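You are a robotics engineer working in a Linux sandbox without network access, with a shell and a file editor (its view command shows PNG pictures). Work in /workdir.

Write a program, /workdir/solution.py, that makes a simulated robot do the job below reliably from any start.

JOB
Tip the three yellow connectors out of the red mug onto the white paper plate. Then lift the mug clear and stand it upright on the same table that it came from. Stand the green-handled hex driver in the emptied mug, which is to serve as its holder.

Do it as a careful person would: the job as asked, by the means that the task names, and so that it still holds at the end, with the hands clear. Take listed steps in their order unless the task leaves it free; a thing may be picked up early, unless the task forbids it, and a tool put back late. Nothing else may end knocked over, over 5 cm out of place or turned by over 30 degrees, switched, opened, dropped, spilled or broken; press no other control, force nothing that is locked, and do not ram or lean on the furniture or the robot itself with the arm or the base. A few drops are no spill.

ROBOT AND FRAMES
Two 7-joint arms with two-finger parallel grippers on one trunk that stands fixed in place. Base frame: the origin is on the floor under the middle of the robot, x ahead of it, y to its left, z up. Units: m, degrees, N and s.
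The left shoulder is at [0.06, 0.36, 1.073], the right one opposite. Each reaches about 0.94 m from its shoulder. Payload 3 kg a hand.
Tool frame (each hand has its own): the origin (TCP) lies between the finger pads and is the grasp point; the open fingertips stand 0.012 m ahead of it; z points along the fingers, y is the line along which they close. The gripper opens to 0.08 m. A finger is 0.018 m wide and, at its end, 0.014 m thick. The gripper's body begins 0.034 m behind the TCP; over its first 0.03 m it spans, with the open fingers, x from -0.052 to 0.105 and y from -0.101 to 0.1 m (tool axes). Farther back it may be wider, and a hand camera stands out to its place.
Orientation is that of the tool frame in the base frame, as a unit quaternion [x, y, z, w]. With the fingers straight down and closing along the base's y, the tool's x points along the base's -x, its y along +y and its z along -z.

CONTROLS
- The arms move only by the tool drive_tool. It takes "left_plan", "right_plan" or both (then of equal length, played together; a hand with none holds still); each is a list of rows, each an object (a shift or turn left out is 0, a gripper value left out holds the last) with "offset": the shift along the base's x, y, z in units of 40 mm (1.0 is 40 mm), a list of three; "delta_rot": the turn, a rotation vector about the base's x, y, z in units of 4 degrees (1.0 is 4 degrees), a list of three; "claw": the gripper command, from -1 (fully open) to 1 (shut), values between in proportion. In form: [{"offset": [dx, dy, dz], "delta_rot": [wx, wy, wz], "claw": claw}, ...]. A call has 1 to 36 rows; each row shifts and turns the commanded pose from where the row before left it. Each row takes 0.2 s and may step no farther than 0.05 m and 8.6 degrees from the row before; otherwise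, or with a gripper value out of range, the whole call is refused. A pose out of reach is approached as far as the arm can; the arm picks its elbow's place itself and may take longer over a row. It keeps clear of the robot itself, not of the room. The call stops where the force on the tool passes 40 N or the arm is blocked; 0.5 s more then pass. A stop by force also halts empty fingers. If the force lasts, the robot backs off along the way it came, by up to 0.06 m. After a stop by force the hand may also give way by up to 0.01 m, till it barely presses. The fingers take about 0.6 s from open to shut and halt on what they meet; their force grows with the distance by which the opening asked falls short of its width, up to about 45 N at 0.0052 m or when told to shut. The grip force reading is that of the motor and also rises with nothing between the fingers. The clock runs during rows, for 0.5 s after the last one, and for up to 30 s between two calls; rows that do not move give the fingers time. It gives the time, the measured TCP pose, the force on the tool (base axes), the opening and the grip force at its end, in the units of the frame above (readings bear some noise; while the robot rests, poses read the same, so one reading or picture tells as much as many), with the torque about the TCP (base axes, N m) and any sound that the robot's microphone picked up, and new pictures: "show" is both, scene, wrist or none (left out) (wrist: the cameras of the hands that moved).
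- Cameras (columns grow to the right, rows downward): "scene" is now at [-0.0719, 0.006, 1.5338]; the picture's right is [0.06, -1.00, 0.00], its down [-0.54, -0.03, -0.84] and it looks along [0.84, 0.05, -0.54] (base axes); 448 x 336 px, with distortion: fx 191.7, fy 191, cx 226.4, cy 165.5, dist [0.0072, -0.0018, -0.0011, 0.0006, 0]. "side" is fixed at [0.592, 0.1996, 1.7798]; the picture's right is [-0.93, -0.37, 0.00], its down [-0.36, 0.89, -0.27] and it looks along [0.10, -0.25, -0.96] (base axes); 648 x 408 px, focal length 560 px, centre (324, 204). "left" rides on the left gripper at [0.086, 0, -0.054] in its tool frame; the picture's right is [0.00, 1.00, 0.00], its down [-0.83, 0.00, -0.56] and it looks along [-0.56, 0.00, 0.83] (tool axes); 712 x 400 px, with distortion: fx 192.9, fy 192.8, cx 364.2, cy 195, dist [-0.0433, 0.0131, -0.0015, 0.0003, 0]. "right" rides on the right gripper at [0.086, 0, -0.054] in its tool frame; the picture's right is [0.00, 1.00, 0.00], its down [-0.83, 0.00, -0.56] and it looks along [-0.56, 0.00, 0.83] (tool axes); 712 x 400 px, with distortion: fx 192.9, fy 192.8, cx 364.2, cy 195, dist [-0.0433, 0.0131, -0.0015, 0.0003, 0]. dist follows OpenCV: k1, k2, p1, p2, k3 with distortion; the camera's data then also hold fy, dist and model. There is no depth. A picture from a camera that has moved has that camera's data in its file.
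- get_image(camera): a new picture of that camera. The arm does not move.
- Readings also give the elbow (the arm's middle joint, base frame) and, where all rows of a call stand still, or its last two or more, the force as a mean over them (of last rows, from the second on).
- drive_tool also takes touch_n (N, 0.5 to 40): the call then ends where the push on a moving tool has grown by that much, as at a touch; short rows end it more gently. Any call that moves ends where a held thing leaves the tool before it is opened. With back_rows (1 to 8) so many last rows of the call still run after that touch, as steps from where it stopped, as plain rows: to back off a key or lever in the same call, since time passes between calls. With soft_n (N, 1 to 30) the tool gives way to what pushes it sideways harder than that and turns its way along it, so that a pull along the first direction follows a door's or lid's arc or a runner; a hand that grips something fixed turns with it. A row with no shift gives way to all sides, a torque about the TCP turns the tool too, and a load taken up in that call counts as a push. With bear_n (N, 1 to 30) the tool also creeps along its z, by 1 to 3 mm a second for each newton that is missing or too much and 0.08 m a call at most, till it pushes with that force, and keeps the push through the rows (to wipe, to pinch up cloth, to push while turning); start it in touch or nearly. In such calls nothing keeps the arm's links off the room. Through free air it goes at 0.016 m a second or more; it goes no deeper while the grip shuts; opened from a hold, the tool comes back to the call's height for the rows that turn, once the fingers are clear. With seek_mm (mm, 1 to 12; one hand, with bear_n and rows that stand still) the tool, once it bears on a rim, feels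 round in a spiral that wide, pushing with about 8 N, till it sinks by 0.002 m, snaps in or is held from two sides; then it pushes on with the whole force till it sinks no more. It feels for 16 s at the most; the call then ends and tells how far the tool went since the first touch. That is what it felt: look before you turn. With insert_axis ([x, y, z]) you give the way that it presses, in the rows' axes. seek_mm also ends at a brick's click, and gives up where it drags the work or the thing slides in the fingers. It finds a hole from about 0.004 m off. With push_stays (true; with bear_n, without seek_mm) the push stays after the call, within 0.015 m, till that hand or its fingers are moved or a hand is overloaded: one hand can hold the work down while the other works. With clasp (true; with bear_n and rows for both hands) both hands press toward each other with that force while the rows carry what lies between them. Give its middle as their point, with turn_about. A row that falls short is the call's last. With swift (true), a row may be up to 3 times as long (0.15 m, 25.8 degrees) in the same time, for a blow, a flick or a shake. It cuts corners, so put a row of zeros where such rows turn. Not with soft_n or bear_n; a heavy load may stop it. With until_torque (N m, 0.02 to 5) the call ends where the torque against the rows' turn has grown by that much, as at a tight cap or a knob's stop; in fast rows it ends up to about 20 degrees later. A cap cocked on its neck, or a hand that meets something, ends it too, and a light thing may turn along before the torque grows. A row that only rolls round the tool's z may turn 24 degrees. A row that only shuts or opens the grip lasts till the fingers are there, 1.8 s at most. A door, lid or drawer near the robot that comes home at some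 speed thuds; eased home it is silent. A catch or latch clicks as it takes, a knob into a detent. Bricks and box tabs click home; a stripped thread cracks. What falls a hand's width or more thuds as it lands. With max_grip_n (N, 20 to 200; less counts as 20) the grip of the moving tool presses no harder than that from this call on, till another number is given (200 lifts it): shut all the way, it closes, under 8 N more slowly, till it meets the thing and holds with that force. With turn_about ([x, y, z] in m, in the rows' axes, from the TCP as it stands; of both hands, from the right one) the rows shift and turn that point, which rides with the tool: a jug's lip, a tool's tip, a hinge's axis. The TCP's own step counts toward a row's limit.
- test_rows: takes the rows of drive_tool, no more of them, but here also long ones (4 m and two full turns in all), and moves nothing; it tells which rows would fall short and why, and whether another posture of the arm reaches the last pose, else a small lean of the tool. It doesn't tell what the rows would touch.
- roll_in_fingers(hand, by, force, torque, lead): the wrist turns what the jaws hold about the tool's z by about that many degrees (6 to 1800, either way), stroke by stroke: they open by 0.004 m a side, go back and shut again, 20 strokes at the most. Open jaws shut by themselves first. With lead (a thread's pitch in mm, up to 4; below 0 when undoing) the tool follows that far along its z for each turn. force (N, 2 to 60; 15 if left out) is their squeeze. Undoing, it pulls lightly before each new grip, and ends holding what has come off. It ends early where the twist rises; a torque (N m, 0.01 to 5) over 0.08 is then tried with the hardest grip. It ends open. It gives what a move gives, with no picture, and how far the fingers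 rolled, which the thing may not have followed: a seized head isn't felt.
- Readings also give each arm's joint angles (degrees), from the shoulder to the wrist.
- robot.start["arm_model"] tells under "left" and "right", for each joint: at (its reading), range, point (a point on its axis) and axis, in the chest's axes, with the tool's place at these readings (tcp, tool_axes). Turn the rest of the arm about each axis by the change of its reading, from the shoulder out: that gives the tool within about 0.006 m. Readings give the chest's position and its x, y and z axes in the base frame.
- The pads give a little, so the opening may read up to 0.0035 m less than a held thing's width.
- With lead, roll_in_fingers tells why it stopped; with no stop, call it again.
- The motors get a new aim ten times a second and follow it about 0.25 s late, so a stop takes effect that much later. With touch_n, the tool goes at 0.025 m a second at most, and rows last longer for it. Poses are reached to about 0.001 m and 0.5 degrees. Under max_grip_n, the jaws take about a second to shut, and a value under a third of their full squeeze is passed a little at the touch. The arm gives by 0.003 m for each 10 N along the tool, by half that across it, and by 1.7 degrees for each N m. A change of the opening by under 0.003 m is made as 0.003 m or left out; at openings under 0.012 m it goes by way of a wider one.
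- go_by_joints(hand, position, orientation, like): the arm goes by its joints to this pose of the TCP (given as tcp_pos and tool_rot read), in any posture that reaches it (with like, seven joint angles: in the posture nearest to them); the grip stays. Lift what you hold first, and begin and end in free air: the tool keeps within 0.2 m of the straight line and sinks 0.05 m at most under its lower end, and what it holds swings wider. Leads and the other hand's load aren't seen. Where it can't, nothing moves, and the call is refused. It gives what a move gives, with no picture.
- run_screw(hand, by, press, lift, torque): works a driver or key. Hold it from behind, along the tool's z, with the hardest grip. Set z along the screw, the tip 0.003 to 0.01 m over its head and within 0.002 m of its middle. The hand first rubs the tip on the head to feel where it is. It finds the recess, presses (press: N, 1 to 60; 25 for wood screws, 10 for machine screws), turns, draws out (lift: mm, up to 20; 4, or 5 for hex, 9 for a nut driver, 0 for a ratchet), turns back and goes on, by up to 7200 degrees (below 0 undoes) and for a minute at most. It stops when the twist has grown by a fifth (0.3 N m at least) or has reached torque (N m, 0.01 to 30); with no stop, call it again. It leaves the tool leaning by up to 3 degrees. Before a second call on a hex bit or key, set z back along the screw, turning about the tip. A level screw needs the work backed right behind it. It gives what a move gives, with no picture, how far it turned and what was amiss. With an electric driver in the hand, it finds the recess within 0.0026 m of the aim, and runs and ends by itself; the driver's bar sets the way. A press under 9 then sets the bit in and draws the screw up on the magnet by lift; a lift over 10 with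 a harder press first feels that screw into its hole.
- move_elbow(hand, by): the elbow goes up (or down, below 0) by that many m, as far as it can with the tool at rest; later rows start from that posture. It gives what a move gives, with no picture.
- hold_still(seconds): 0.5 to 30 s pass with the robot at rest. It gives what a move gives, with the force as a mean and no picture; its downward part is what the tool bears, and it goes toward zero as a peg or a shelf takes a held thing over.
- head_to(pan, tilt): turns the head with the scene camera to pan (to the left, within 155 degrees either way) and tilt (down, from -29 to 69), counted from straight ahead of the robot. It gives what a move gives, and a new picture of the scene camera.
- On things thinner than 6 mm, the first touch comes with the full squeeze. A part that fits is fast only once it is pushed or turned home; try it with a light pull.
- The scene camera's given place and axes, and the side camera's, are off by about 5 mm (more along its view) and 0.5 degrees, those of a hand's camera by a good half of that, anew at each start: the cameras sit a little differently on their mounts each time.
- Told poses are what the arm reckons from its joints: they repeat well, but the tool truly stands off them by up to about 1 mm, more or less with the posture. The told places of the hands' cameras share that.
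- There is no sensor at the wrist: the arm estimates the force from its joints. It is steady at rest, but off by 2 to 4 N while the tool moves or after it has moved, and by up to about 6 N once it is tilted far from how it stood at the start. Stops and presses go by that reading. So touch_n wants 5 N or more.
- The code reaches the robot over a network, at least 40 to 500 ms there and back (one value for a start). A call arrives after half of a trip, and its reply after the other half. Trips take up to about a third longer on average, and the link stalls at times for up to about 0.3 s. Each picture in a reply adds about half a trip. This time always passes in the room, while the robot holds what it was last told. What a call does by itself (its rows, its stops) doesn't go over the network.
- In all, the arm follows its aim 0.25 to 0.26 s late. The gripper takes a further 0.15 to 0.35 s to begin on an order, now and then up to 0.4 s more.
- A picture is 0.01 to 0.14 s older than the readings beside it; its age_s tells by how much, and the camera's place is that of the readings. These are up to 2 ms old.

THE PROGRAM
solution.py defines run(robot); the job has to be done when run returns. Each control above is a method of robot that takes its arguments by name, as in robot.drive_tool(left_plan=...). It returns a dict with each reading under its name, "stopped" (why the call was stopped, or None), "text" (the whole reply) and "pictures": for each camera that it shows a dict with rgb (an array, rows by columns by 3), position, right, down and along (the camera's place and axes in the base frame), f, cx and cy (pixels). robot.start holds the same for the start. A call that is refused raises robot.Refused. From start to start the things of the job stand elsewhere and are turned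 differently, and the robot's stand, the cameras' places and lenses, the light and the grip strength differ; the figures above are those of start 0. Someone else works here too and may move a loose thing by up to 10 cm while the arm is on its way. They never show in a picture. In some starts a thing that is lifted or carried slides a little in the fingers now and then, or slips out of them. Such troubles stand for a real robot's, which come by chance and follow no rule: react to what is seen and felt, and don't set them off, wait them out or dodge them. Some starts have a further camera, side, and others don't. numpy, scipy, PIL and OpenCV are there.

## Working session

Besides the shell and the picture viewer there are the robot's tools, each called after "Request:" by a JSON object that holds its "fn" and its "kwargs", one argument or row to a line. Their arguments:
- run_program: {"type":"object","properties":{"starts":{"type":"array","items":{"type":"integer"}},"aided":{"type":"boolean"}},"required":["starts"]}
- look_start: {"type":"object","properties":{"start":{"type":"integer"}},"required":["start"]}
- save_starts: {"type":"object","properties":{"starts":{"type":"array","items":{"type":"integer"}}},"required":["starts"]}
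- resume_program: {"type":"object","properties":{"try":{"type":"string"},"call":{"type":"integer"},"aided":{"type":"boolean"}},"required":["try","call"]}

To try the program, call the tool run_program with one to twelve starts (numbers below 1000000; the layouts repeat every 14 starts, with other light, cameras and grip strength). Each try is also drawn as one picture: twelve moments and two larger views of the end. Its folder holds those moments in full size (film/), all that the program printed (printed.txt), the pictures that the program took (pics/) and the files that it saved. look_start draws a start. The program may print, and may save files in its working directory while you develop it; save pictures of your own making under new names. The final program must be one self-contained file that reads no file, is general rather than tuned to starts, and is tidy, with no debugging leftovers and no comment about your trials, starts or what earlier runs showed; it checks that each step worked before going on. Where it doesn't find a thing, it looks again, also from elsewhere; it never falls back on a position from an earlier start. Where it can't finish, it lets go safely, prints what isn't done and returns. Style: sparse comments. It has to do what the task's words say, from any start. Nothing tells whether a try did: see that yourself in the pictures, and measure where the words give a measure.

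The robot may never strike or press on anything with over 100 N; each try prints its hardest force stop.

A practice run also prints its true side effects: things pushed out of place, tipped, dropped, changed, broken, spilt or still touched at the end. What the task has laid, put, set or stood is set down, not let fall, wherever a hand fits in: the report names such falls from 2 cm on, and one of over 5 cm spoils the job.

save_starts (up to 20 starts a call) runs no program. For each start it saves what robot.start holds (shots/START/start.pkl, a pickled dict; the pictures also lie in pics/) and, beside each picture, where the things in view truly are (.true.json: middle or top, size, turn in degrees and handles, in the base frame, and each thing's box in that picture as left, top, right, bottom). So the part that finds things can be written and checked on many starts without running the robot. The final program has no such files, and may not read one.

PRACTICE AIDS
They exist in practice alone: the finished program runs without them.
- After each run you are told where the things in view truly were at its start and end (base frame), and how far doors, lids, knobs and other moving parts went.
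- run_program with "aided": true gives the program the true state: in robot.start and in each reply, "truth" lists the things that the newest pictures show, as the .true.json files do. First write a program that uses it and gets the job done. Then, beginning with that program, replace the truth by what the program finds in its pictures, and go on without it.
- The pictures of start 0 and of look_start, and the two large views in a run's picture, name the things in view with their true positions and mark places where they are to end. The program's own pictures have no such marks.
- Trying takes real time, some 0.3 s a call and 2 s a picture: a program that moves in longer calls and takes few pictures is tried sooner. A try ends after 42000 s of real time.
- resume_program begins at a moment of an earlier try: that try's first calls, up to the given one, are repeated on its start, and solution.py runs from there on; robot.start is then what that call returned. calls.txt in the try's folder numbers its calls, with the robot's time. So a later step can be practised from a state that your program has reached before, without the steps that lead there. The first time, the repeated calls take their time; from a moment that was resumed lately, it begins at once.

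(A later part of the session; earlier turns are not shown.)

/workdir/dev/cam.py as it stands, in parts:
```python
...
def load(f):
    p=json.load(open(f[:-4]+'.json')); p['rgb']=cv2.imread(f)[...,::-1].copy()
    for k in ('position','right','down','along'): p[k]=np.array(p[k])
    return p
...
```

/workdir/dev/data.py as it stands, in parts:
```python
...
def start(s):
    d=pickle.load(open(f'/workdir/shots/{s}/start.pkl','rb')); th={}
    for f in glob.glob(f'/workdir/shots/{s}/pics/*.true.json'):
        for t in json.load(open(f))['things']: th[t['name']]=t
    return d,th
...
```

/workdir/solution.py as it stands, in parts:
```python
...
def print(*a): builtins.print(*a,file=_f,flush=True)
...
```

```bash
cd /workdir; cat src/c_find.py; cat dev/base.py dev/e4.py dev/data.py dev/t1.py dev/kin.py
```

```text
def mount_error(view):
    """How far a hand's camera sits off its told place, from the outline of the open finger pads."""
    outline = np.array([(0.0106, 0.0479, 0.0086), (0.0106, 0.04, 0.0086), (-0.0078, 0.04, 0.0086),
                        (-0.0078, 0.04, -0.005), (-0.0078, 0.0479, -0.005), (0.0106, 0.0479, -0.005)])
    pads = np.array([outline, outline * [1, -1, 1]])

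    def cost(millimetres, gap):
        corners = view.project(view.tool.place(pads - millimetres / 1000))
        edges = np.roll(corners, -1, 1) - corners
        out = edges[..., ::-1] * [1, -1] / np.linalg.norm(edges, axis=2, keepdims=True)
        out *= np.sign(((corners - corners.mean(1, keepdims=True)) * out).sum(2, keepdims=True))
        points = corners[:, :, None] + np.linspace(0.15, 0.85, 8)[:, None] * edges[:, :, None]
        outer, inner = (cv2.remap(view.grey, (points + step * out[:, :, None]).reshape(12, 8, 2).astype(np.float32),
                                  None, cv2.INTER_LINEAR) for step in (gap, -gap))
        return -((outer - inner) / (outer + inner + 0.1)).mean(1) @ np.tile([1, 0.3, 0.3, 1, 1, 1], 2)

    rough = min(box([(-8, 8)] * 3, 2.1), key=lambda shift: cost(shift, 2.5))
    fit = minimize(cost, rough, args=(1.5,), method="Nelder-Mead",
                   options={"initial_simplex": rough + np.eye(4, 3), "xatol": 0.05, "fatol": 1e-3})
    return fit.x / 1000 if fit.fun < -1.5 else np.zeros(3)


def handle_rings():
    along = np.gradient(HANDLE, axis=0)
    across = along[:, ::-1] * [1, -1] / np.linalg.norm(along, axis=1, keepdims=True)
    section = circle(1, count=10)
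    flat = HANDLE[:, None] + 0.0042 * section[None, :, :1] * across[:, None]
    return np.stack([flat[..., 0], np.tile(0.0072 * section[:, 1], (len(HANDLE), 1)), flat[..., 1]], -1)


MUG_BODY = np.vstack([circle(MUG_R - 0.006), circle(MUG_R - 0.001, 0.006), circle(MUG_R, MUG_H)])
MUG_MOUTH = circle(MOUTH_R, MUG_H)
MUG_HANDLE = handle_rings()
MUG_POINTS = np.vstack([MUG_BODY, MUG_HANDLE.reshape(-1, 3)])


def draw_mug(view, mug, corner, shape):
    """The red parts of a mug at this pose, as they would show in a window of the picture."""
    canvas = np.zeros((shape[0] * 3, shape[1] * 3), np.uint8)

    def pixels(points):
        return ((view.project(mug.place(points)) - corner + 0.5) * 3 - 0.5).round().astype(np.int32)

    rings = pixels(MUG_HANDLE)
    for part in [pixels(MUG_BODY)] + [np.vstack(pair) for pair in zip(rings, rings[1:])]:
        cv2.fillConvexPoly(canvas, cv2.convexHull(part), 255)
    if mug.inverse().place(view.eye)[2] > MUG_H:
        cv2.fillConvexPoly(canvas, cv2.convexHull(pixels(MUG_MOUTH)), 0)
    return cv2.resize(canvas, shape[::-1], interpolation=cv2.INTER_AREA).astype(np.float32) / 255


def fit_mug(views, pose_of, count, stiffness=0.0):
    """Fit pose_of(count numbers, in mm or degrees) to the red in the views; also gives the overlap, 0 to 1."""
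    windows = []
    for view in views:
        pixels = view.project(pose_of(np.zeros(count)).place(MUG_POINTS))
        low = np.maximum(pixels.min(0) - 25, 0).astype(int)
        high = np.minimum(pixels.max(0) + 25, view.grey.shape[::-1]).astype(int)
        if (high - low).min() > 30:
            crop = np.s_[low[1]:high[1], low[0]:high[0]]
            windows.append((view, low, view.redness()[crop] * view.open[crop], view.open[crop]))
    numbers = np.zeros(count)
    if not windows:
        return pose_of(numbers), 0.0

    def pairs(values):
        return [(draw_mug(view, pose_of(values), low, red.shape) * free, red) for view, low, red, free in windows]

    def misfit(values, blur):
        parts = [cv2.GaussianBlur(drawn - red, (0, 0), blur)[::2, ::2].ravel() for drawn, red in pairs(values)]
        return np.concatenate(parts + [stiffness * values])

    for blur in (5.0, 2.5, 1.2):
        def slopes(values, blur):
            return np.stack([misfit(values + step, blur) - misfit(values - step, blur)
                             for step in 0.5 * np.eye(count)], 1)

        numbers = least_squares(misfit, numbers, slopes, args=(blur,), x_scale=5.0, ftol=2e-3, max_nfev=10).x
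    both = pairs(numbers)
    union = sum(np.maximum(*pair).sum() for pair in both)
    return pose_of(numbers), sum(np.minimum(*pair).sum() for pair in both) / max(union, 1)


def fit_standing_mug(views, guess, free_height=False):
    def pose_of(v):
        return Pose(guess.p + np.array([v[0], v[1], v[3] if free_height else 0]) / 1000, turn(Z, 1.5 * v[2]) @ guess.R)

    return fit_mug(views, pose_of, 4 if free_height else 3)


def fit_held_mug(view, guess):
    """A mug between the pads shifts and turns mainly in their plane."""
    def pose_of(v):
        slide = Pose(np.array([v[0], 0.3 * v[1], v[2]]) / 1000,
                     Rotation.from_rotvec([0.3 * v[3], v[4], 0.3 * v[5]], degrees=True).as_matrix())
        return view.tool @ slide @ guess

    mug, overlap = fit_mug([view], pose_of, 6, stiffness=0.05)
    return view.tool.inverse() @ mug, overlap


def locate_red(views):
    """The place where the lines of sight to mug-sized red patches meet."""
    sights = [(view, view.ray(pixel), area) for view in views for area, pixel in blobs(view.red(), 25)[:3]]
    best, most = None, 0.0
    for (a, ray_a, _), (b, ray_b, _) in itertools.combinations(sights, 2):
        if a is b or abs(ray_a @ ray_b) > 0.98:
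            continue
        reach = np.linalg.lstsq(np.stack([ray_a, -ray_b], 1), b.eye - a.eye, rcond=None)[0]
        point = (a.eye + reach[0] * ray_a + b.eye + reach[1] * ray_b) / 2
        areas = [area * ((point - view.eye) @ view.axes[2] / view.focal[0]) ** 2 for view, ray, area in sights
                 if np.linalg.norm(np.cross(point - view.eye, ray)) < 0.025]
        if reach.min() > 0.1 and len(areas) > 1 and sum(np.minimum(areas, 0.005)) > max(most, 0.002):
            best, most = point, sum(np.minimum(areas, 0.005))
    return best


def search_mug(views, foot, free_height=False):
    """Fit a standing mug near foot with its handle tried all round."""
    mug, _ = max((fit_standing_mug(views, Pose(foot, turn(Z, yaw)), free_height) for yaw in range(0, 360, 60)),
                 key=lambda fit: fit[1])
    return fit_standing_mug(views, mug, free_height)


def level_grid(middle, half, step):
    ticks = np.arange(-half, half + step / 2, step)
    return middle + ticks[None, :, None] * X + ticks[:, None, None] * Y


def find_plate(views, table, near, within):
    """The middle of the plate, from its round rim and well, and how clearly they show (0 to 1)."""
    step, total, seen = 0.002, 0.0, 0.0
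    for radius, height, weight in ((PLATE_R, PLATE_H, 1.0), (0.077, 0.013, 0.4), (WELL_R, 0.004, 0.4)):
        grid = level_grid(np.append(near[:2], table + height), within + PLATE_R + 0.01, step)
        spokes = level_grid(np.zeros(3), radius + 3 * step - radius % step, step)
        ring = np.exp(-((np.linalg.norm(spokes, axis=2) - radius) / 0.002) ** 2)
        ring *= weight / ring.sum()
        twice = 2 * np.arctan2(spokes[..., 1], spokes[..., 0])
        for view in views:
            grey = cv2.GaussianBlur(view.sample(view.grey, grid), (0, 0), 0.8)
            usable = cv2.erode((view.sample(view.open, grid) > 0.99).astype(np.float32), np.ones((5, 5)))
            gx, gy = cv2.Sobel(grey, -1, 1, 0) / 8, cv2.Sobel(grey, -1, 0, 1) / 8
            scale = usable / (gx * gx + gy * gy + 0.012 ** 2)
            total = total + cv2.filter2D((gx * gx - gy * gy) * scale, -1, ring * np.cos(twice))
            total = total + cv2.filter2D(2 * gx * gy * scale, -1, ring * np.sin(twice))
            seen = seen + cv2.filter2D(usable, -1, ring)
    score = total / np.maximum(seen, 1.3) * (flat_distance(grid, near) <= within)
    best = np.unravel_index(score.argmax(), score.shape)
    return np.append(grid[best][:2], table), score[best]


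def green_bar(view, plane, half):
    """The driver's grip in the xy plane of a pose: its two ends, its width and how much of it shows green."""
    step = 0.001
    grid = level_grid(np.zeros(3), half, step)
    green = (view.sample(view.green(), plane.place(grid)) > 0.5).astype(np.uint8)
    count, labels = cv2.connectedComponents(cv2.dilate(green, np.ones((29, 29))))
    if count < 2:
        return None
    points = grid[(labels == np.bincount(labels[green > 0]).argmax()) & (green > 0)]
    if len(points) < 250:
        return None
    middle, size, angle = cv2.minAreaRect((points[:, :2] * 1000).astype(np.float32))
    along = plane.R @ heading(angle if size[0] > size[1] else angle + 90)
    middle = plane.place(np.append(middle, 0) / 1000)
    sight = view.eye - middle
    overhang = GRIP_R * abs(sight @ along) / abs(sight @ plane.R[:, 2])
    return middle, along, max(size) / 1000 - overhang, min(size) / 1000


def find_driver(view, table):
    """The lying driver's pose: origin in the middle of its green grip, x toward its tip."""
    for _, pixel in blobs(view.green(), 12)[:4]:
        bar = green_bar(view, Pose(view.on_level(pixel, table + GRIP_R)), 0.11)
        if bar is None:
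            continue
        middle, along, length, width = bar
        if abs(length - GRIP_LENGTH) > 0.018 or width > 0.045:
            continue
        ends = [Pose(middle, turn(Z, azimuth(way))) for way in (along, -along)]
        return max(ends, key=lambda driver: tip_evidence(view, driver))
    return None


def tip_evidence(view, driver):
    """Grows where a dark cap lies behind the grip and a thin brass shaft ahead of it."""
    half = GRIP_LENGTH / 2
    cap = view.sample(view.grey, driver.place(box([(-half - 0.009, -half - 0.004), (-0.004, 0.004), (0, 0.002)], 0.002)))
    lanes = np.arange(-0.012, 0.0121, 0.001)[:, None, None] * Y + np.linspace(half + 0.015, half + 0.07, 20)[:, None] * X
    colours = view.sample(view.rgb, driver.place(lanes))
    brass = (colours[..., 0] - colours[..., 2]).mean(1)
    return 4 * (brass[7:-7].max() - np.median(brass)) - np.median(cap)
import numpy as np, cv2
from scipy.spatial.transform import Rotation as Rot

def rx(d): return Rot.from_euler('x', d, degrees=True).as_matrix()
def ry(d): return Rot.from_euler('y', d, degrees=True).as_matrix()
def rz(d): return Rot.from_euler('z', d, degrees=True).as_matrix()
DOWN = np.diag([-1.0, 1.0, -1.0])

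class Arm:
    def __init__(s, robot, hand):
        s.r, s.h = robot, hand
        s.take(robot.start)
    def take(s, o):
        s.o = o
        s.p = np.array(o[s.h + '_tcp_pos']); s.R = Rot.from_quat(o[s.h + '_tool_rot']).as_matrix()
        s.w = o[s.h + '_gripper_width']; s.q = o[s.h + '_joint angles']; s.f = np.array(o[s.h + '_ft_force'])
        return o
    def rows(s, poses, step=0.04, turn=8.0):
        rows = []; p, R = s.p, s.R
        for p1, R1 in poses:
            d = np.asarray(p1) - p; w = Rot.from_matrix(R1 @ R.T).as_rotvec(degrees=True)
            n = int(max(1, np.ceil(np.linalg.norm(d) / step), np.ceil(np.linalg.norm(w) / turn)))
            rows += [dict(offset=list(d / n / 0.04), delta_rot=list(w / n / 4)) for _ in range(n)]
            p, R = np.asarray(p1), R1
        return rows
    def go(s, poses, step=0.04, turn=8.0, claw=None, **kw):
        rows = s.rows(poses, step, turn)
        if claw is not None:
            for r in rows: r['claw'] = claw
        for i in range(0, len(rows), 36):
            o = s.take(s.r.drive_tool(**{s.h + '_plan': rows[i:i + 36]}, **kw))
            if o['stopped']:
                print('STOP', o['stopped']); break
        p1, R1 = poses[-1]
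        print(s.h, 't', o['time'], 'err', np.round((s.p - p1) * 1000, 1), round(np.degrees(Rot.from_matrix(R1 @ s.R.T).magnitude()), 1), 'q', s.q, 'w', s.w, 'f', s.f, o[s.h + '_torque'])
        return o
    def grip(s, c, **kw):
        o = s.take(s.r.drive_tool(**{s.h + '_plan': [dict(claw=c)]}, **kw))
        print('grip', s.w, o[s.h + '_grip_force'], o['stopped'])
        return o
    def pic(s):
        return s.r.get_image(camera=s.h)['pictures'][s.h]
def truth(o, name):
    return [t for t in o['truth'] if t['name'] == name]
def run(robot):
    L, a = Arm(robot, 'left'), Arm(robot, 'right')
    last = {}
    def T(name, o):
        t = truth(o, name)
        if t: last[name] = t[0]
        return last[name]
    def quiet(arm, poses, tag, name, step=0.04, turn=8.0, claw=None, **kw):
        rows = arm.rows(poses, step, turn)
        if claw is not None:
            for r in rows: r['claw'] = claw
        for i in range(0, len(rows), 12):
            o = arm.take(robot.drive_tool(**{arm.h + '_plan': rows[i:i + 12]}, **kw))
            t = T(name, o)
            err = np.linalg.norm(arm.p - poses[-1][0]) if i + 12 >= len(rows) else 0
            if tag: print(f"{o['time']:.0f}s {tag} w={arm.w:.4f}", np.round(arm.R.T @ (np.array(t['centre']) - arm.p) * 1000).astype(int), t['centre'], t['yaw'], t['tilt'], (o['stopped'] or '')[:90], o.get('sound', ''), 'ERR %.3f' % err if err > 0.003 else '')
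            elif o['stopped'] or err > 0.003: print('STOP', o['stopped'], err, arm.q)
            if o['stopped']: break
        return o
    for n in ('mug', 'paper plate', 'hex driver'): T(n, robot.start)
    first = dict(last)
    def mugc(o):
        m = T('mug', o); c = np.array(m['centre']) - rz(m['yaw']) @ [0.019, 0, 0]; c[2] = 0.74
        return c, rz(m['yaw'] - 180)
    c, M = mugc(robot.start)
    quiet(L, [(np.array([0.55, 0.35, 1.05]), rz(-45) @ DOWN)], '', 'mug')
    al = 35
    tR = ry(-(90 - al)) @ DOWN @ rz(180); tp = np.array([-0.065, 0, 0.071]); lip = np.array([0.039, 0, 0.095])
    o = quiet(a, [(c + tp + [-0.05, -0.1, 0.2], rz(90) @ DOWN), (c + tp + [-0.05, 0, 0.17], rz(179) @ ry(20) @ DOWN)], '', 'mug')
    for k in range(3):
        c, M = mugc(o)
        o = quiet(a, [(c + M @ (tp - 0.06 * tR[:, 2]), M @ tR)], '', 'mug', claw=0)
        if np.linalg.norm(mugc(o)[0] - c) < 0.003: break
        print('mug moved', T('mug', o))
    quiet(a, [(c + M @ tp, M @ tR)], 'at', 'mug', step=0.015)
    a.grip(1, max_grip_n=200)
    o = quiet(a, [(c + M @ tp + [0, 0, 0.03], M @ tR)], 'lift', 'mug', step=0.01)
    pl = np.array(T('paper plate', o)['centre'])
    psi = -90; d = rz(psi)[:, 0]
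    L1 = np.array([pl[0], pl[1], 0.772]) - 0.035 * d
    def pose(th, ps, Lp):
        Rm = rz(ps) @ ry(th); return Lp + Rm @ (tp - lip), Rm @ tR
    def low(th): return max(0, 0.095 * np.cos(np.radians(th)))
    ps = []
    for f in np.linspace(0, 1, 7)[1:]:
        Lp = (c + lip) * (1 - f) + f * L1; Lp[2] = 0.78 + low(70 * f)
        ps.append(pose(70 * f, psi * f, Lp))
    quiet(a, ps, 'carry', 'mug', step=0.025, turn=6)
    o = quiet(a, [pose(90, psi, L1 + [0, 0, 0.004]), pose(102, psi, L1)], 'tilt', 'mug', step=0.02, turn=5)
    o = quiet(a, [pose(110, psi, L1), pose(120, psi, L1)], 'pour', 'mug', step=0.02, turn=1.6)
    print('conn', [np.round((np.array(t['centre']) - pl) * 1000).astype(int).tolist() for t in truth(o, 'power connector')])
    quiet(a, [pose(110, psi, L1 + [0, 0, 0.02]), pose(70, psi, L1 + [0, 0, 0.05])] + ps[::-1] + [(c + M @ tp + [0, 0, 0.02], M @ tR)], 'back', 'mug')
    o = quiet(a, [(c + M @ tp - [0, 0, 0.01], M @ tR)], 'down', 'mug', step=0.004, touch_n=5)
    a.grip(0); o = quiet(a, [(a.p - 0.06 * a.R[:, 2], a.R), (np.array([0.55, -0.25, 1.0]), a.R)], '', 'mug')
    o = robot.get_image(camera='side')
    for k in range(3):
        d = T('hex driver', o); dc = np.array(d['centre']); yaw = (d['yaw'] + 235) % 360 - 235
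        t = rz(yaw)[:, 0]; R = rz(yaw) @ DOWN; g = dc - 0.05 * t
        y0 = -45 if k == 0 else y0
        o = quiet(L, [(np.array([g[0], g[1], 0.95]), rz((yaw + y0) / 2) @ DOWN), (np.array([g[0], g[1], 0.87]), R)], '', 'hex driver', claw=-0.2); y0 = yaw
        if np.linalg.norm(np.array(T('hex driver', o)['centre']) - dc) < 0.003: break
        print('driver moved', T('hex driver', o))
    quiet(L, [(np.array([g[0], g[1], 0.76]), R)], '', 'hex driver', step=0.02)
    quiet(L, [(np.array([g[0], g[1], 0.7535]), R)], 'at', 'hex driver', step=0.003, touch_n=5)
    L.grip(1)
    o = quiet(L, [(L.p + [0, 0, 0.05], R)], 'lift', 'hex driver', step=0.02)
    c, M = mugc(o)
    az, lam = -70, 5
    u = rz(az)[:, 0]
    Rp = rz(az + 180) @ ry(90 - lam) @ DOWN
    tipl = np.array([-0.136, 0, 0.005]); tip = c + [0, 0, 0.009]; top = tip + [0, 0, 0.12]
    o = quiet(L, [(L.p + [0, 0, 0.1], R), (np.array([c[0], c[1] + 0.1, 0.98]), rz((yaw + 90) / 2) @ DOWN), (np.array([c[0], c[1] + 0.05, 1.0]), rz(az + 180) @ ry(30) @ DOWN), (top - Rp @ tipl, Rp)], 'carry', 'hex driver')
    c, M = mugc(o); tip = c + [0, 0, 0.009]
    d = T('hex driver', o); ce = np.array(d['centre']); gp = L.p + L.R @ [0, 0, 0.005]
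    ax = rz(d['yaw']) @ ry(d['tilt']) @ [1, 0, 0]
    tipl = L.R.T @ (ce + 0.086 * ax - L.p); print('tip in hand', tipl.round(3))
    if abs(tipl[1]) > 0.02 or L.w < 0.01: return
    o = quiet(L, [(tip + [0, 0, 0.11] - Rp @ tipl, Rp), (tip + [0, 0, 0.06] - Rp @ tipl, Rp)], 'in', 'hex driver', step=0.02)
    o = quiet(L, [(tip - Rp @ tipl, Rp)], 'in', 'hex driver', step=0.012, touch_n=6)
    ax = Rp @ (tipl - [0, 0, 0.005]); lean = np.degrees(np.arctan2(-ax @ u, -ax[2]))
    Rq = Rot.from_rotvec(np.cross([0, 0, 1], u) * np.radians(14 - lean)).as_matrix() @ Rp
    o = quiet(L, [(tip - Rq @ tipl, Rq)], 'lean', 'hex driver', step=0.006, touch_n=6)
    L.grip(0.3)
    quiet(L, [(L.p - 0.07 * L.R[:, 2], L.R)], 'away', 'hex driver', step=0.015)
    o = robot.hold_still(seconds=20); print(T('hex driver', o)); print('plate', first['paper plate']['centre'], T('paper plate', o)['centre'])
import pickle,json,glob,sys,numpy as np
def src(*names):
    g={}
    for f in sorted(glob.glob('/workdir/src/*.py')):
        if not names or f.split('/')[-1][0] in names: exec(compile(open(f).read(),f,'exec'),g)
    return g
def start(s):
    d=pickle.load(open(f'/workdir/shots/{s}/start.pkl','rb')); th={}
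    for f in glob.glob(f'/workdir/shots/{s}/pics/*.true.json'):
        for t in json.load(open(f))['things']: th[t['name']]=t
    return d,th
def picture(f):
    import cv2
    p=json.load(open(f[:-4]+'.json')); p['rgb']=cv2.imread(f)[...,::-1].copy(); return p
def tool_of(p,g):
    from scipy.spatial.transform import Rotation
    A=np.array([p['right'],p['down'],p['along']]); s,c=0.5613,0.8276
    B=np.array([[0,1,0],[-c,0,-s],[-s,0,c]]); R=Rotation.from_matrix(A.T@B).as_matrix()
    return g['Pose'](np.array(p['position'])-R@[0.0865,0,-0.0535],R)
from data import *
import time
globals().update(src('a','b','c'))
for s in range(int(sys.argv[1]),int(sys.argv[2])):
    d,th=start(s); t0=time.time(); V={}
    for h in('left','right'):
        T=Pose(d[h+'_tcp_pos'],Rotation.from_quat(d[h+'_tool_rot']).as_matrix())
        e=mount_error(View(d['pictures'][h],T)); V[h]=View(d['pictures'][h],T,0.08,e)
    hv=list(V.values()); sc=View(d['pictures']['scene'])
    r=locate_red(hv+[sc])
    m,ov=search_mug(hv,r-0.05*Z,True)
    tm=np.array(th['mug']['centre'])+[0.019,0,-0.047]
    t1=time.time()
    p,q=find_plate(hv,m.p[2],m.p,0.5)
    t2=time.time()
    out=f"{s} red {((r-tm)*1000).round()} mug {((m.p-tm)*1000).round(1)} {azimuth(m.R[:,0]):.0f} ov {ov:.2f} plate {((p-th['paper plate']['centre'])[:2]*1000).round()} {q:.2f}"
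    td=th['hex driver']; tg=np.array(td['centre'])-0.0335*heading(td['yaw'])
    for v in hv:
        dr=find_driver(v,m.p[2])
        out+=' drv '+('none' if dr is None else f"{((dr.p-tg)[:2]*1000).round()} {wrap(azimuth(dr.R[:,0])-td['yaw']):.0f}")
    print(out,'t %.1f %.1f %.1f'%(t1-t0,t2-t1,time.time()-t2))
import numpy as np, pickle, sys
sys.path.insert(0,'/workdir/dev')
from base import *
st=pickle.load(open('/workdir/shots/0/start.pkl','rb'))
class K:
    def __init__(s,h):
        m=st['arm_model'][h]; s.at=np.array(m['at']); s.rng=np.array(m['range']); s.pt=np.array(m['point'])+[0,0,1.073]; s.ax=np.array(m['axis'])
        s.ax/=np.linalg.norm(s.ax,axis=1)[:,None]
        s.tcp=np.array(m['tcp'])+[0,0,1.073]; s.R=Rot.from_matrix(np.array(m['tool_axes']).T).as_matrix()
    def fk(s,q):
        R=np.eye(3); t=np.zeros(3); P=[];A=[]
        Rs=Rot.from_rotvec(s.ax*np.radians(q-s.at)[:,None]).as_matrix()
        for i in range(7):
            P.append(R@s.pt[i]+t); A.append(R@s.ax[i])
            t=t+R@(s.pt[i]-Rs[i]@s.pt[i]); R=R@Rs[i]
        return R@s.tcp+t,R@s.R,np.array(P),np.array(A)
    def ik(s,q,p,R,it=12):
        q=np.array(q,float); mid=s.rng.mean(1); half=(s.rng[:,1]-s.rng[:,0])/2
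        for _ in range(it):
            p0,R0,P,A=s.fk(q)
            e=np.r_[p-p0,0.3*Rot.from_matrix(R@R0.T).as_rotvec()]
            J=np.vstack([np.cross(A,p0-P).T,0.3*A.T])
            Ji=J.T@np.linalg.inv(J@J.T+1e-4*np.eye(6))
            g=-((q-mid)/half)**5*0.1; g[2]-=0.02*np.radians(q[2])
            dq=Ji@e+(np.eye(7)-np.linalg.pinv(J)@J)@g
            dq*=min(1,0.2/np.abs(dq).max())
            q=np.clip(q+np.degrees(dq),s.rng[:,0],s.rng[:,1])
        p0,R0,P,A=s.fk(q)
        return q,np.linalg.norm(p-p0),np.degrees(Rot.from_matrix(R@R0.T).magnitude()),P
    def follow(s,q,poses,verbose=True):
        p,R,_,_=s.fk(q)
        for name,p1,R1 in poses:
            w=Rot.from_matrix(R1@R.T).as_rotvec(); n=int(max(1,np.linalg.norm(p1-p)/0.03,np.linalg.norm(w)/0.12))
            mq=0;me=0
            for i in range(1,n+1):
                q1,e,a,P=s.ik(q,p+(p1-p)*i/n,Rot.from_rotvec(w*i/n).as_matrix()@R,5); mq=max(mq,np.abs(q1-q).max()); me=max(me,e+a*.005); q=q1
            p,R=p1,R1
            if verbose and name: print(f'  {name:10s}',np.round(q).astype(int),'err %.3f maxdq %.0f'%(me,mq),'wrist',P[5].round(2),'elbow',P[3].round(2))
        return q
```

```bash
cd /workdir; python3 - <<'E'
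import pickle,json
d=pickle.load(open('shots/0/start.pkl','rb'))
print(d.keys())
print(d['text'][:1500])
print(json.dumps(d['arm_model'])[:2500])
for k,p in d['pictures'].items(): print(k,{a:b for a,b in p.items() if a!='rgb'})
E
cat dev/sheet.py; ls runs/006_start15 runs/006_start15/film; cat runs/006_start15/printed.txt | head -60; cat shots/0/pics/000_side.true.json | head -80
```

```text
dict_keys(['stopped', 'text', 'time', 'left_tcp_pos', 'left_tool_rot', 'left_ft_force', 'left_torque', 'left_gripper_width', 'left_grip_force', 'left_joint angles', 'left_elbow', 'right_tcp_pos', 'right_tool_rot', 'right_ft_force', 'right_torque', 'right_gripper_width', 'right_grip_force', 'right_joint angles', 'right_elbow', 'chest position', 'chest axes', 'head pan, tilt', 'pictures', 'arm_model'])
time: 0.0
left_tcp_pos: [0.5486, 0.1967, 1.0488]
left_tool_rot: [0.0, 1.0, 0.0, 0.001]
left_ft_force: [0.0, 0.0, 0.0]
left_torque: [0.0, 0.0, 0.0]
left_gripper_width: 0.0801
left_grip_force: 0.0
left_joint angles: [12.6, -4.2, 5.8, 127.0, 0.5, 57.1, 18.1]
left_elbow: [0.1159, 0.3392, 1.3941]
right_tcp_pos: [0.5435, -0.1521, 1.0721]
right_tool_rot: [0.0, 1.0, 0.0, 0.0]
right_ft_force: [0.0, 0.0, 0.0]
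right_torque: [0.0, 0.0, 0.0]
right_gripper_width: 0.0801
right_grip_force: 0.1
right_joint angles: [18.5, -3.6, 4.7, 122.7, 0.3, 60.9, 23.0]
right_elbow: [0.117, -0.334, 1.394]
chest position: [0.0, 0.0, 1.0733]
chest axes: [[1.0, 0.0, 0.0], [0.0, 1.0, 0.0], [0.0, 0.0, 1.0]]
head pan, tilt: [3.7, 32.5]
{"left": {"at": [12.57, -4.19, 5.81, 126.97, 0.47, 57.06, 18.07], "range": [[-164.0, 164.0], [-99.0, 99.0], [-164.0, 164.0], [6.0, 174.0], [-164.0, 164.0], [-33.0, 179.0], [-209.0, 119.0]], "point": [[0.06, 0.36, 0.0], [0.06, 0.36, 0.0], [0.0374, 0.365, 0.3152], [0.1155, 0.3391, 0.3212], [0.4646, 0.2242, 0.1825], [0.4646, 0.2242, 0.1825], [0.5485, 0.1969, 0.0757]], "axis": [[0.0, 0.0, -1.0], [0.2177, 0.976, 0.0], [0.0714, -0.0159, -0.9973], [0.3151, 0.949, 0.0074], [-0.799, 0.2611, 0.5417], [0.3109, 0.9505, 0.0005], [-0.0025, 0.0003, 1.0]], "slides": [false, false, false, false, false, false, false], "tcp": [0.5487, 0.1968, -0.0243], "tool_axes": [[-1.0, 0.0006, -0.0025], [0.0006, 1.0, -0.0003], [0.0025, -0.0003, -1.0]]}, "right": {"at": [18.48, -3.6, 4.69, 122.65, 0.34, 60.94, 23.01], "range": [[-164.0, 164.0], [-99.0, 99.0], [-164.0, 164.0], [6.0, 174.0], [-164.0, 164.0], [-33.0, 179.0], [-209.0, 119.0]], "point": [[0.06, -0.36, 0.0], [0.06, -0.36, 0.0], [0.0412, -0.3663, 0.3154], [0.1169, -0.3339, 0.3205], [0.4625, -0.1866, 0.2061], [0.4625, -0.1866, 0.2061], [0.5435, -0.1522, 0.099]], "axis": [[0.0, 0.0, 1.0], [-0.317, 0.9484, 0.0], [-0.0595, -0.0199, 0.998], [-0.3934, 0.9193, -0.0051], [0.8045, 0.3416, -0.4859], [-0.3908, 0.9205, 0.0], [-0.0002, -0.0001, -1.0]], "slides": [false, false, false, false, false, false, false], "tcp": [0.5435, -0.1522, -0.001], "tool_axes": [[-1.0, 0.0, 0.0002], [0.0, 1.0, -0.0001], [-0.0002, -0.0001, -1.0]]}}
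scene {'position': array([-0.0719,  0.006 ,  1.5338]), 'right': array([ 0.0647, -0.9979,  0.    ]), 'down': array([-0.5367, -0.0348, -0.8431]), 'along': array([ 0.8413,  0.0545, -0.5378]), 'f': 191.7, 'cx': 226.4, 'cy': 165.5, 'fy': 191.0, 'dist': array([ 0.0072, -0.0018, -0.0011,  0.0006,  0.    ]), 'model': 'radial', 'age_s': 0.104}
right {'position': array([ 0.457 , -0.1525,  1.1255]), 'right': array([-0.    ,  1.    , -0.0015]), 'down': array([8.276e-01, 8.000e-04, 5.613e-01]), 'along': array([ 0.5613, -0.0012, -0.8276]), 'f': 192.9, 'cx': 364.2, 'cy': 195.0, 'fy': 192.8, 'dist': array([-0.0433,  0.0131, -0.0015,  0.0003,  0.    ]), 'model': 'radial', 'age_s': 0.098}
left {'position': array([0.4632, 0.1975, 1.1023]), 'right': array([ 1.0e-04,  1.0e+00, -1.7e-03]), 'down': array([8.261e-01, 8.000e-04, 5.635e-01]), 'along': array([ 0.5635, -0.0015, -0.8261]), 'f': 192.9, 'cx': 364.2, 'cy': 195.0, 'fy': 192.8, 'dist': array([-0.0433,  0.0131, -0.0015,  0.0003,  0.    ]), 'model': 'radial', 'age_s': 0.105}
side {'position': array([0.592 , 0.1996, 1.7798]), 'right': array([-0.9271, -0.3748,  0.    ]), 'down': array([-0.3611,  0.8932, -0.2681]), 'along': array([ 0.1005, -0.2485, -0.9634]), 'f': 560.5, 'cx': 324.0, 'cy': 204.0, 'age_s': 0.121}
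import sys,cv2,numpy as np,glob
# usage: sheet.py out cols scale files...
out,cols,sc=sys.argv[1],int(sys.argv[2]),float(sys.argv[3])
ims=[]
for f in sys.argv[4:]:
    im=cv2.imread(f); im=cv2.resize(im,None,fx=sc,fy=sc,interpolation=cv2.INTER_AREA if sc<1 else cv2.INTER_CUBIC)
    cv2.putText(im,f.split('/')[-1][:-4],(4,14),0,0.5,(0,255,255),1); ims.append(im)
H=max(i.shape[0] for i in ims);W=max(i.shape[1] for i in ims)
ims=[cv2.copyMakeBorder(i,0,H-i.shape[0],0,W-i.shape[1],0) for i in ims]
while len(ims)%cols: ims.append(np.zeros_like(ims[0]))
cv2.imwrite(out,np.vstack([np.hstack(ims[i:i+cols]) for i in range(0,len(ims),cols)]))
runs/006_start15:
calls.txt
film
film.png
log.txt
pics
printed.txt
solution.py

runs/006_start15/film:
00_0s.png
01_5s.png
02_16s.png
03_22s.png
04_35s.png
05_41s.png
06_53s.png
07_58s.png
08_72s.png
09_79s.png
10_106s.png
11_106s.png
{"time_s": 0.0, "things": [{"name": "mug", "centre": [0.692, 0.07, 0.787], "size": [0.116, 0.078, 0.095], "yaw": 180.0, "tilt": 0, "foot_top_z": [0.74, 0.835], "handles": [[0.638, 0.07, 0.795]], "box": [266, 235, 331, 286]}, {"name": "paper plate", "centre": [0.712, -0.14, 0.749], "size": [0.22, 0.22, 0.018], "yaw": -76.0, "tilt": 0, "foot_top_z": [0.74, 0.758], "box": [277, 113, 390, 220]}, {"name": "power connector", "centre": [0.696, 0.062, 0.751], "size": [0.016, 0.016, 0.008], "yaw": 0.0, "tilt": 0, "foot_top_z": [0.747, 0.755], "box": [293, 258, 307, 270]}, {"name": "power connector", "centre": [0.724, 0.062, 0.751], "size": [0.016, 0.016, 0.008], "yaw": 0.0, "tilt": 0, "foot_top_z": [0.747, 0.755], "box": [279, 253, 293, 264]}, {"name": "power connector", "centre": [0.71, 0.085, 0.751], "size": [0.016, 0.016, 0.008], "yaw": 0.0, "tilt": 0, "foot_top_z": [0.747, 0.755], "box": [282, 267, 295, 278]}, {"name":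 "second window-side table top", "top": [0.975, 0.413, 0.74], "size": [1.57, 0.7], "yaw": -88.0}, {"name": "hex driver", "centre": [0.811, 0.21, 0.748], "size": [0.172, 0.017, 0.017], "yaw": -59.0, "tilt": 0, "foot_top_z": [0.74, 0.757], "box": [205, 269, 221, 366]}]}
```

View /workdir/runs/006_start16/film.png

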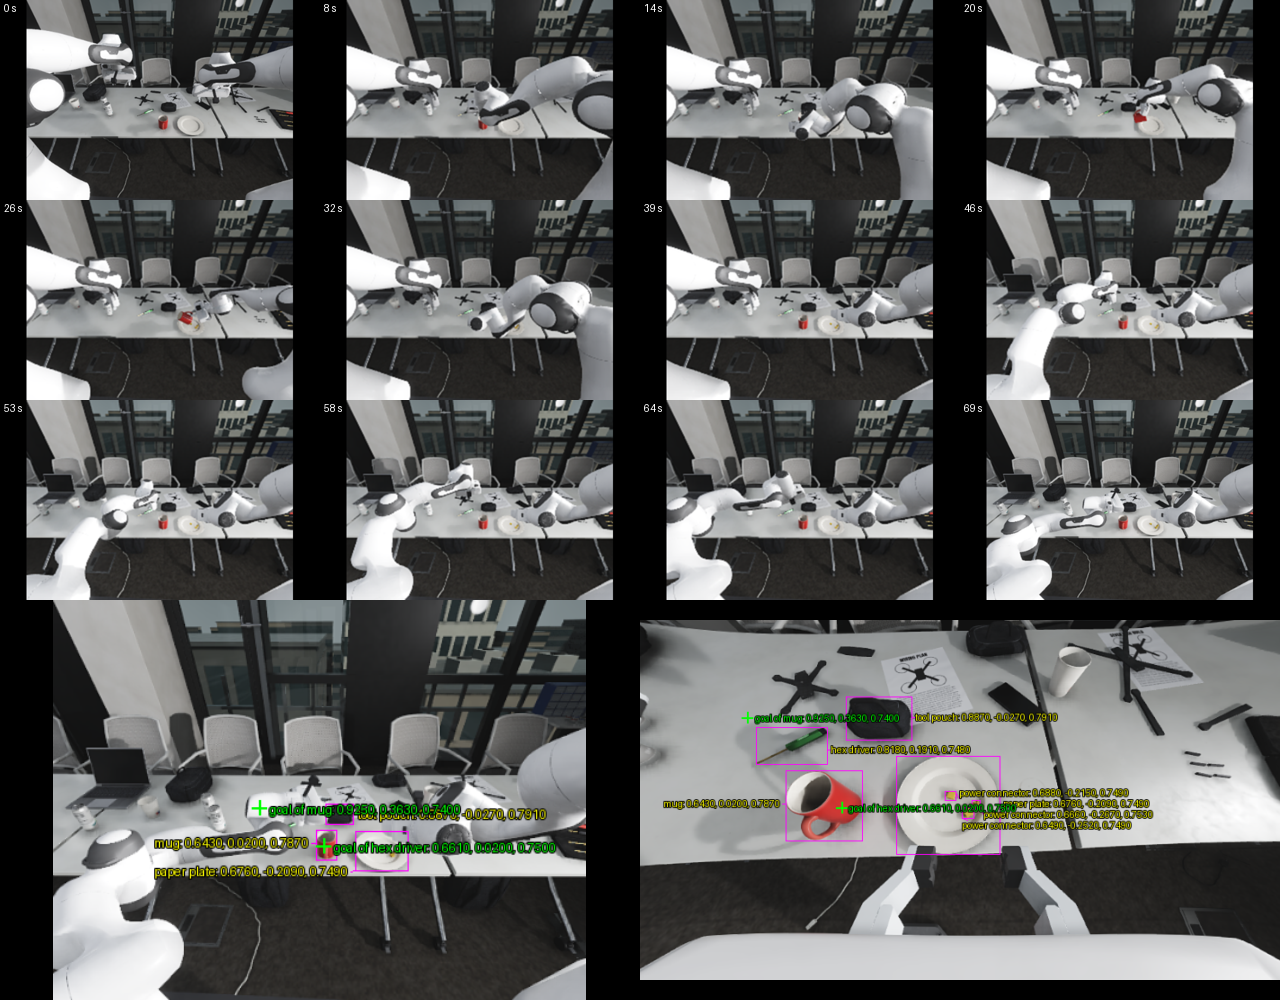

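```bash
cd /workdir/dev; python3 - <<'E'
from data import *
for s in range(14):
    d,th=start(s)
    print(s,'L',np.round(d['left_tcp_pos'],2),'R',np.round(d['right_tcp_pos'],2),list(d['pictures']))
    for n,t in th.items():
        if 'centre' in t and n!='power connector': print('    ',n,t['centre'],t['yaw'], t['size'] if s==0 else '')
E
cd ..; python3 dev/sheet.py view/l.png 3 0.75 shots/{0,1,2,3,4,5,6,7,8,9,10,11}/pics/000_left.png
```

```text
0 L [0.55 0.2  1.05] R [ 0.54 -0.15  1.07] ['scene', 'right', 'left', 'side']
     mug [0.692, 0.07, 0.787] 180.0 [0.116, 0.078, 0.095]
     paper plate [0.712, -0.14, 0.749] -76.0 [0.22, 0.22, 0.018]
     hex driver [0.811, 0.21, 0.748] -59.0 [0.172, 0.017, 0.017]
1 L [0.51 0.13 1.16] R [ 0.49 -0.25  1.1 ] ['scene', 'right', 'left', 'side']
     mug [0.642, -0.03, 0.787] 180.0 
     paper plate [0.735, -0.366, 0.749] 95.0 
     hex driver [0.762, 0.095, 0.748] 143.0 
2 L [0.57 0.16 1.08] R [ 0.59 -0.31  1.07] ['scene', 'right', 'left', 'side']
     mug [0.642, 0.02, 0.787] 180.0 
     paper plate [0.676, -0.209, 0.749] 0.0 
     hex driver [0.818, 0.191, 0.748] 125.0 
3 L [0.53 0.28 1.05] R [ 0.56 -0.15  1.11] ['scene', 'right', 'left', 'side']
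     mug [0.642, 0.07, 0.787] 180.0 
     paper plate [0.664, -0.185, 0.749] 85.0 
     hex driver [0.813, 0.389, 0.748] 129.0 
4 L [0.61 0.23 1.09] R [ 0.48 -0.28  1.1 ] ['scene', 'right', 'left', 'side']
     mug [0.642, 0.02, 0.787] 180.0 
     paper plate [0.669, -0.264, 0.749] 69.0 
     hex driver [0.659, 0.316, 0.748] -4.0 
     slim can [0.782, 0.516, 0.807] 55.0 
5 L [0.48 0.23 1.08] R [ 0.62 -0.29  1.07] ['scene', 'right', 'left', 'side']
     mug [0.642, -0.03, 0.787] 180.0 
     paper plate [0.669, -0.229, 0.749] 95.0 
     hex driver [0.621, 0.374, 0.748] -4.0 
6 L [0.54 0.23 1.05] R [ 0.56 -0.23  1.08] ['scene', 'right', 'left', 'side']
     mug [0.642, 0.02, 0.787] 180.0 
     paper plate [0.685, -0.198, 0.749] 99.0 
     hex driver [0.608, 0.324, 0.748] -62.0 
     slim can [0.782, 0.516, 0.807] 55.0 
7 L [0.48 0.17 1.12] R [ 0.56 -0.22  1.09] ['scene', 'right', 'left', 'side']
     mug [0.642, 0.02, 0.787] 180.0 
     paper plate [0.68, -0.243, 0.749] -83.0 
     hex driver [0.754, 0.215, 0.748] -124.0 
8 L [0.68 0.15 1.12] R [ 0.52 -0.28  1.05] ['scene', 'right', 'left', 'side']
     mug [0.642, 0.02, 0.787] 180.0 
     paper plate [0.674, -0.313, 0.749] 176.0 
     hex driver [0.751, 0.114, 0.748] -91.0 
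     tool pouch [0.887, -0.027, 0.791] 90.0 
9 L [0.51 0.2  1.12] R [ 0.53 -0.2   1.07] ['scene', 'right', 'left', 'side']
     mug [0.642, 0.07, 0.787] 180.0 
     paper plate [0.662, -0.206, 0.749] 4.0 
     hex driver [0.79, 0.397, 0.748] 42.0 
10 L [0.45 0.26 1.07] R [ 0.54 -0.26  1.1 ] ['scene', 'right', 'left', 'side']
     mug [0.692, 0.07, 0.787] 180.0 
     paper plate [0.748, -0.133, 0.749] 3.0 
     hex driver [0.84, 0.206, 0.748] 13.0 
11 L [0.6  0.25 1.11] R [ 0.48 -0.22  1.11] ['scene', 'right', 'left', 'side']
     mug [0.642, 0.02, 0.787] 180.0 
     paper plate [0.727, -0.301, 0.749] -72.0 
     hex driver [0.831, 0.28, 0.748] -100.0 
     slim can [0.782, 0.516, 0.807] 55.0 
12 L [0.67 0.12 1.08] R [ 0.6  -0.3   1.07] ['scene', 'right', 'left', 'side']
     mug [0.642, -0.03, 0.787] 180.0 
     paper plate [0.7, -0.296, 0.749] -90.0 
     hex driver [0.837, 0.125, 0.748] 43.0 
     tool pouch [0.887, -0.077, 0.791] 90.0 
13 L [0.64 0.17 1.1 ] R [ 0.52 -0.34  1.12] ['scene', 'right', 'left', 'side']
     mug [0.642, 0.02, 0.787] 180.0 
     paper plate [0.678, -0.297, 0.749] 165.0 
     hex driver [0.742, 0.219, 0.748] 40.0 
```

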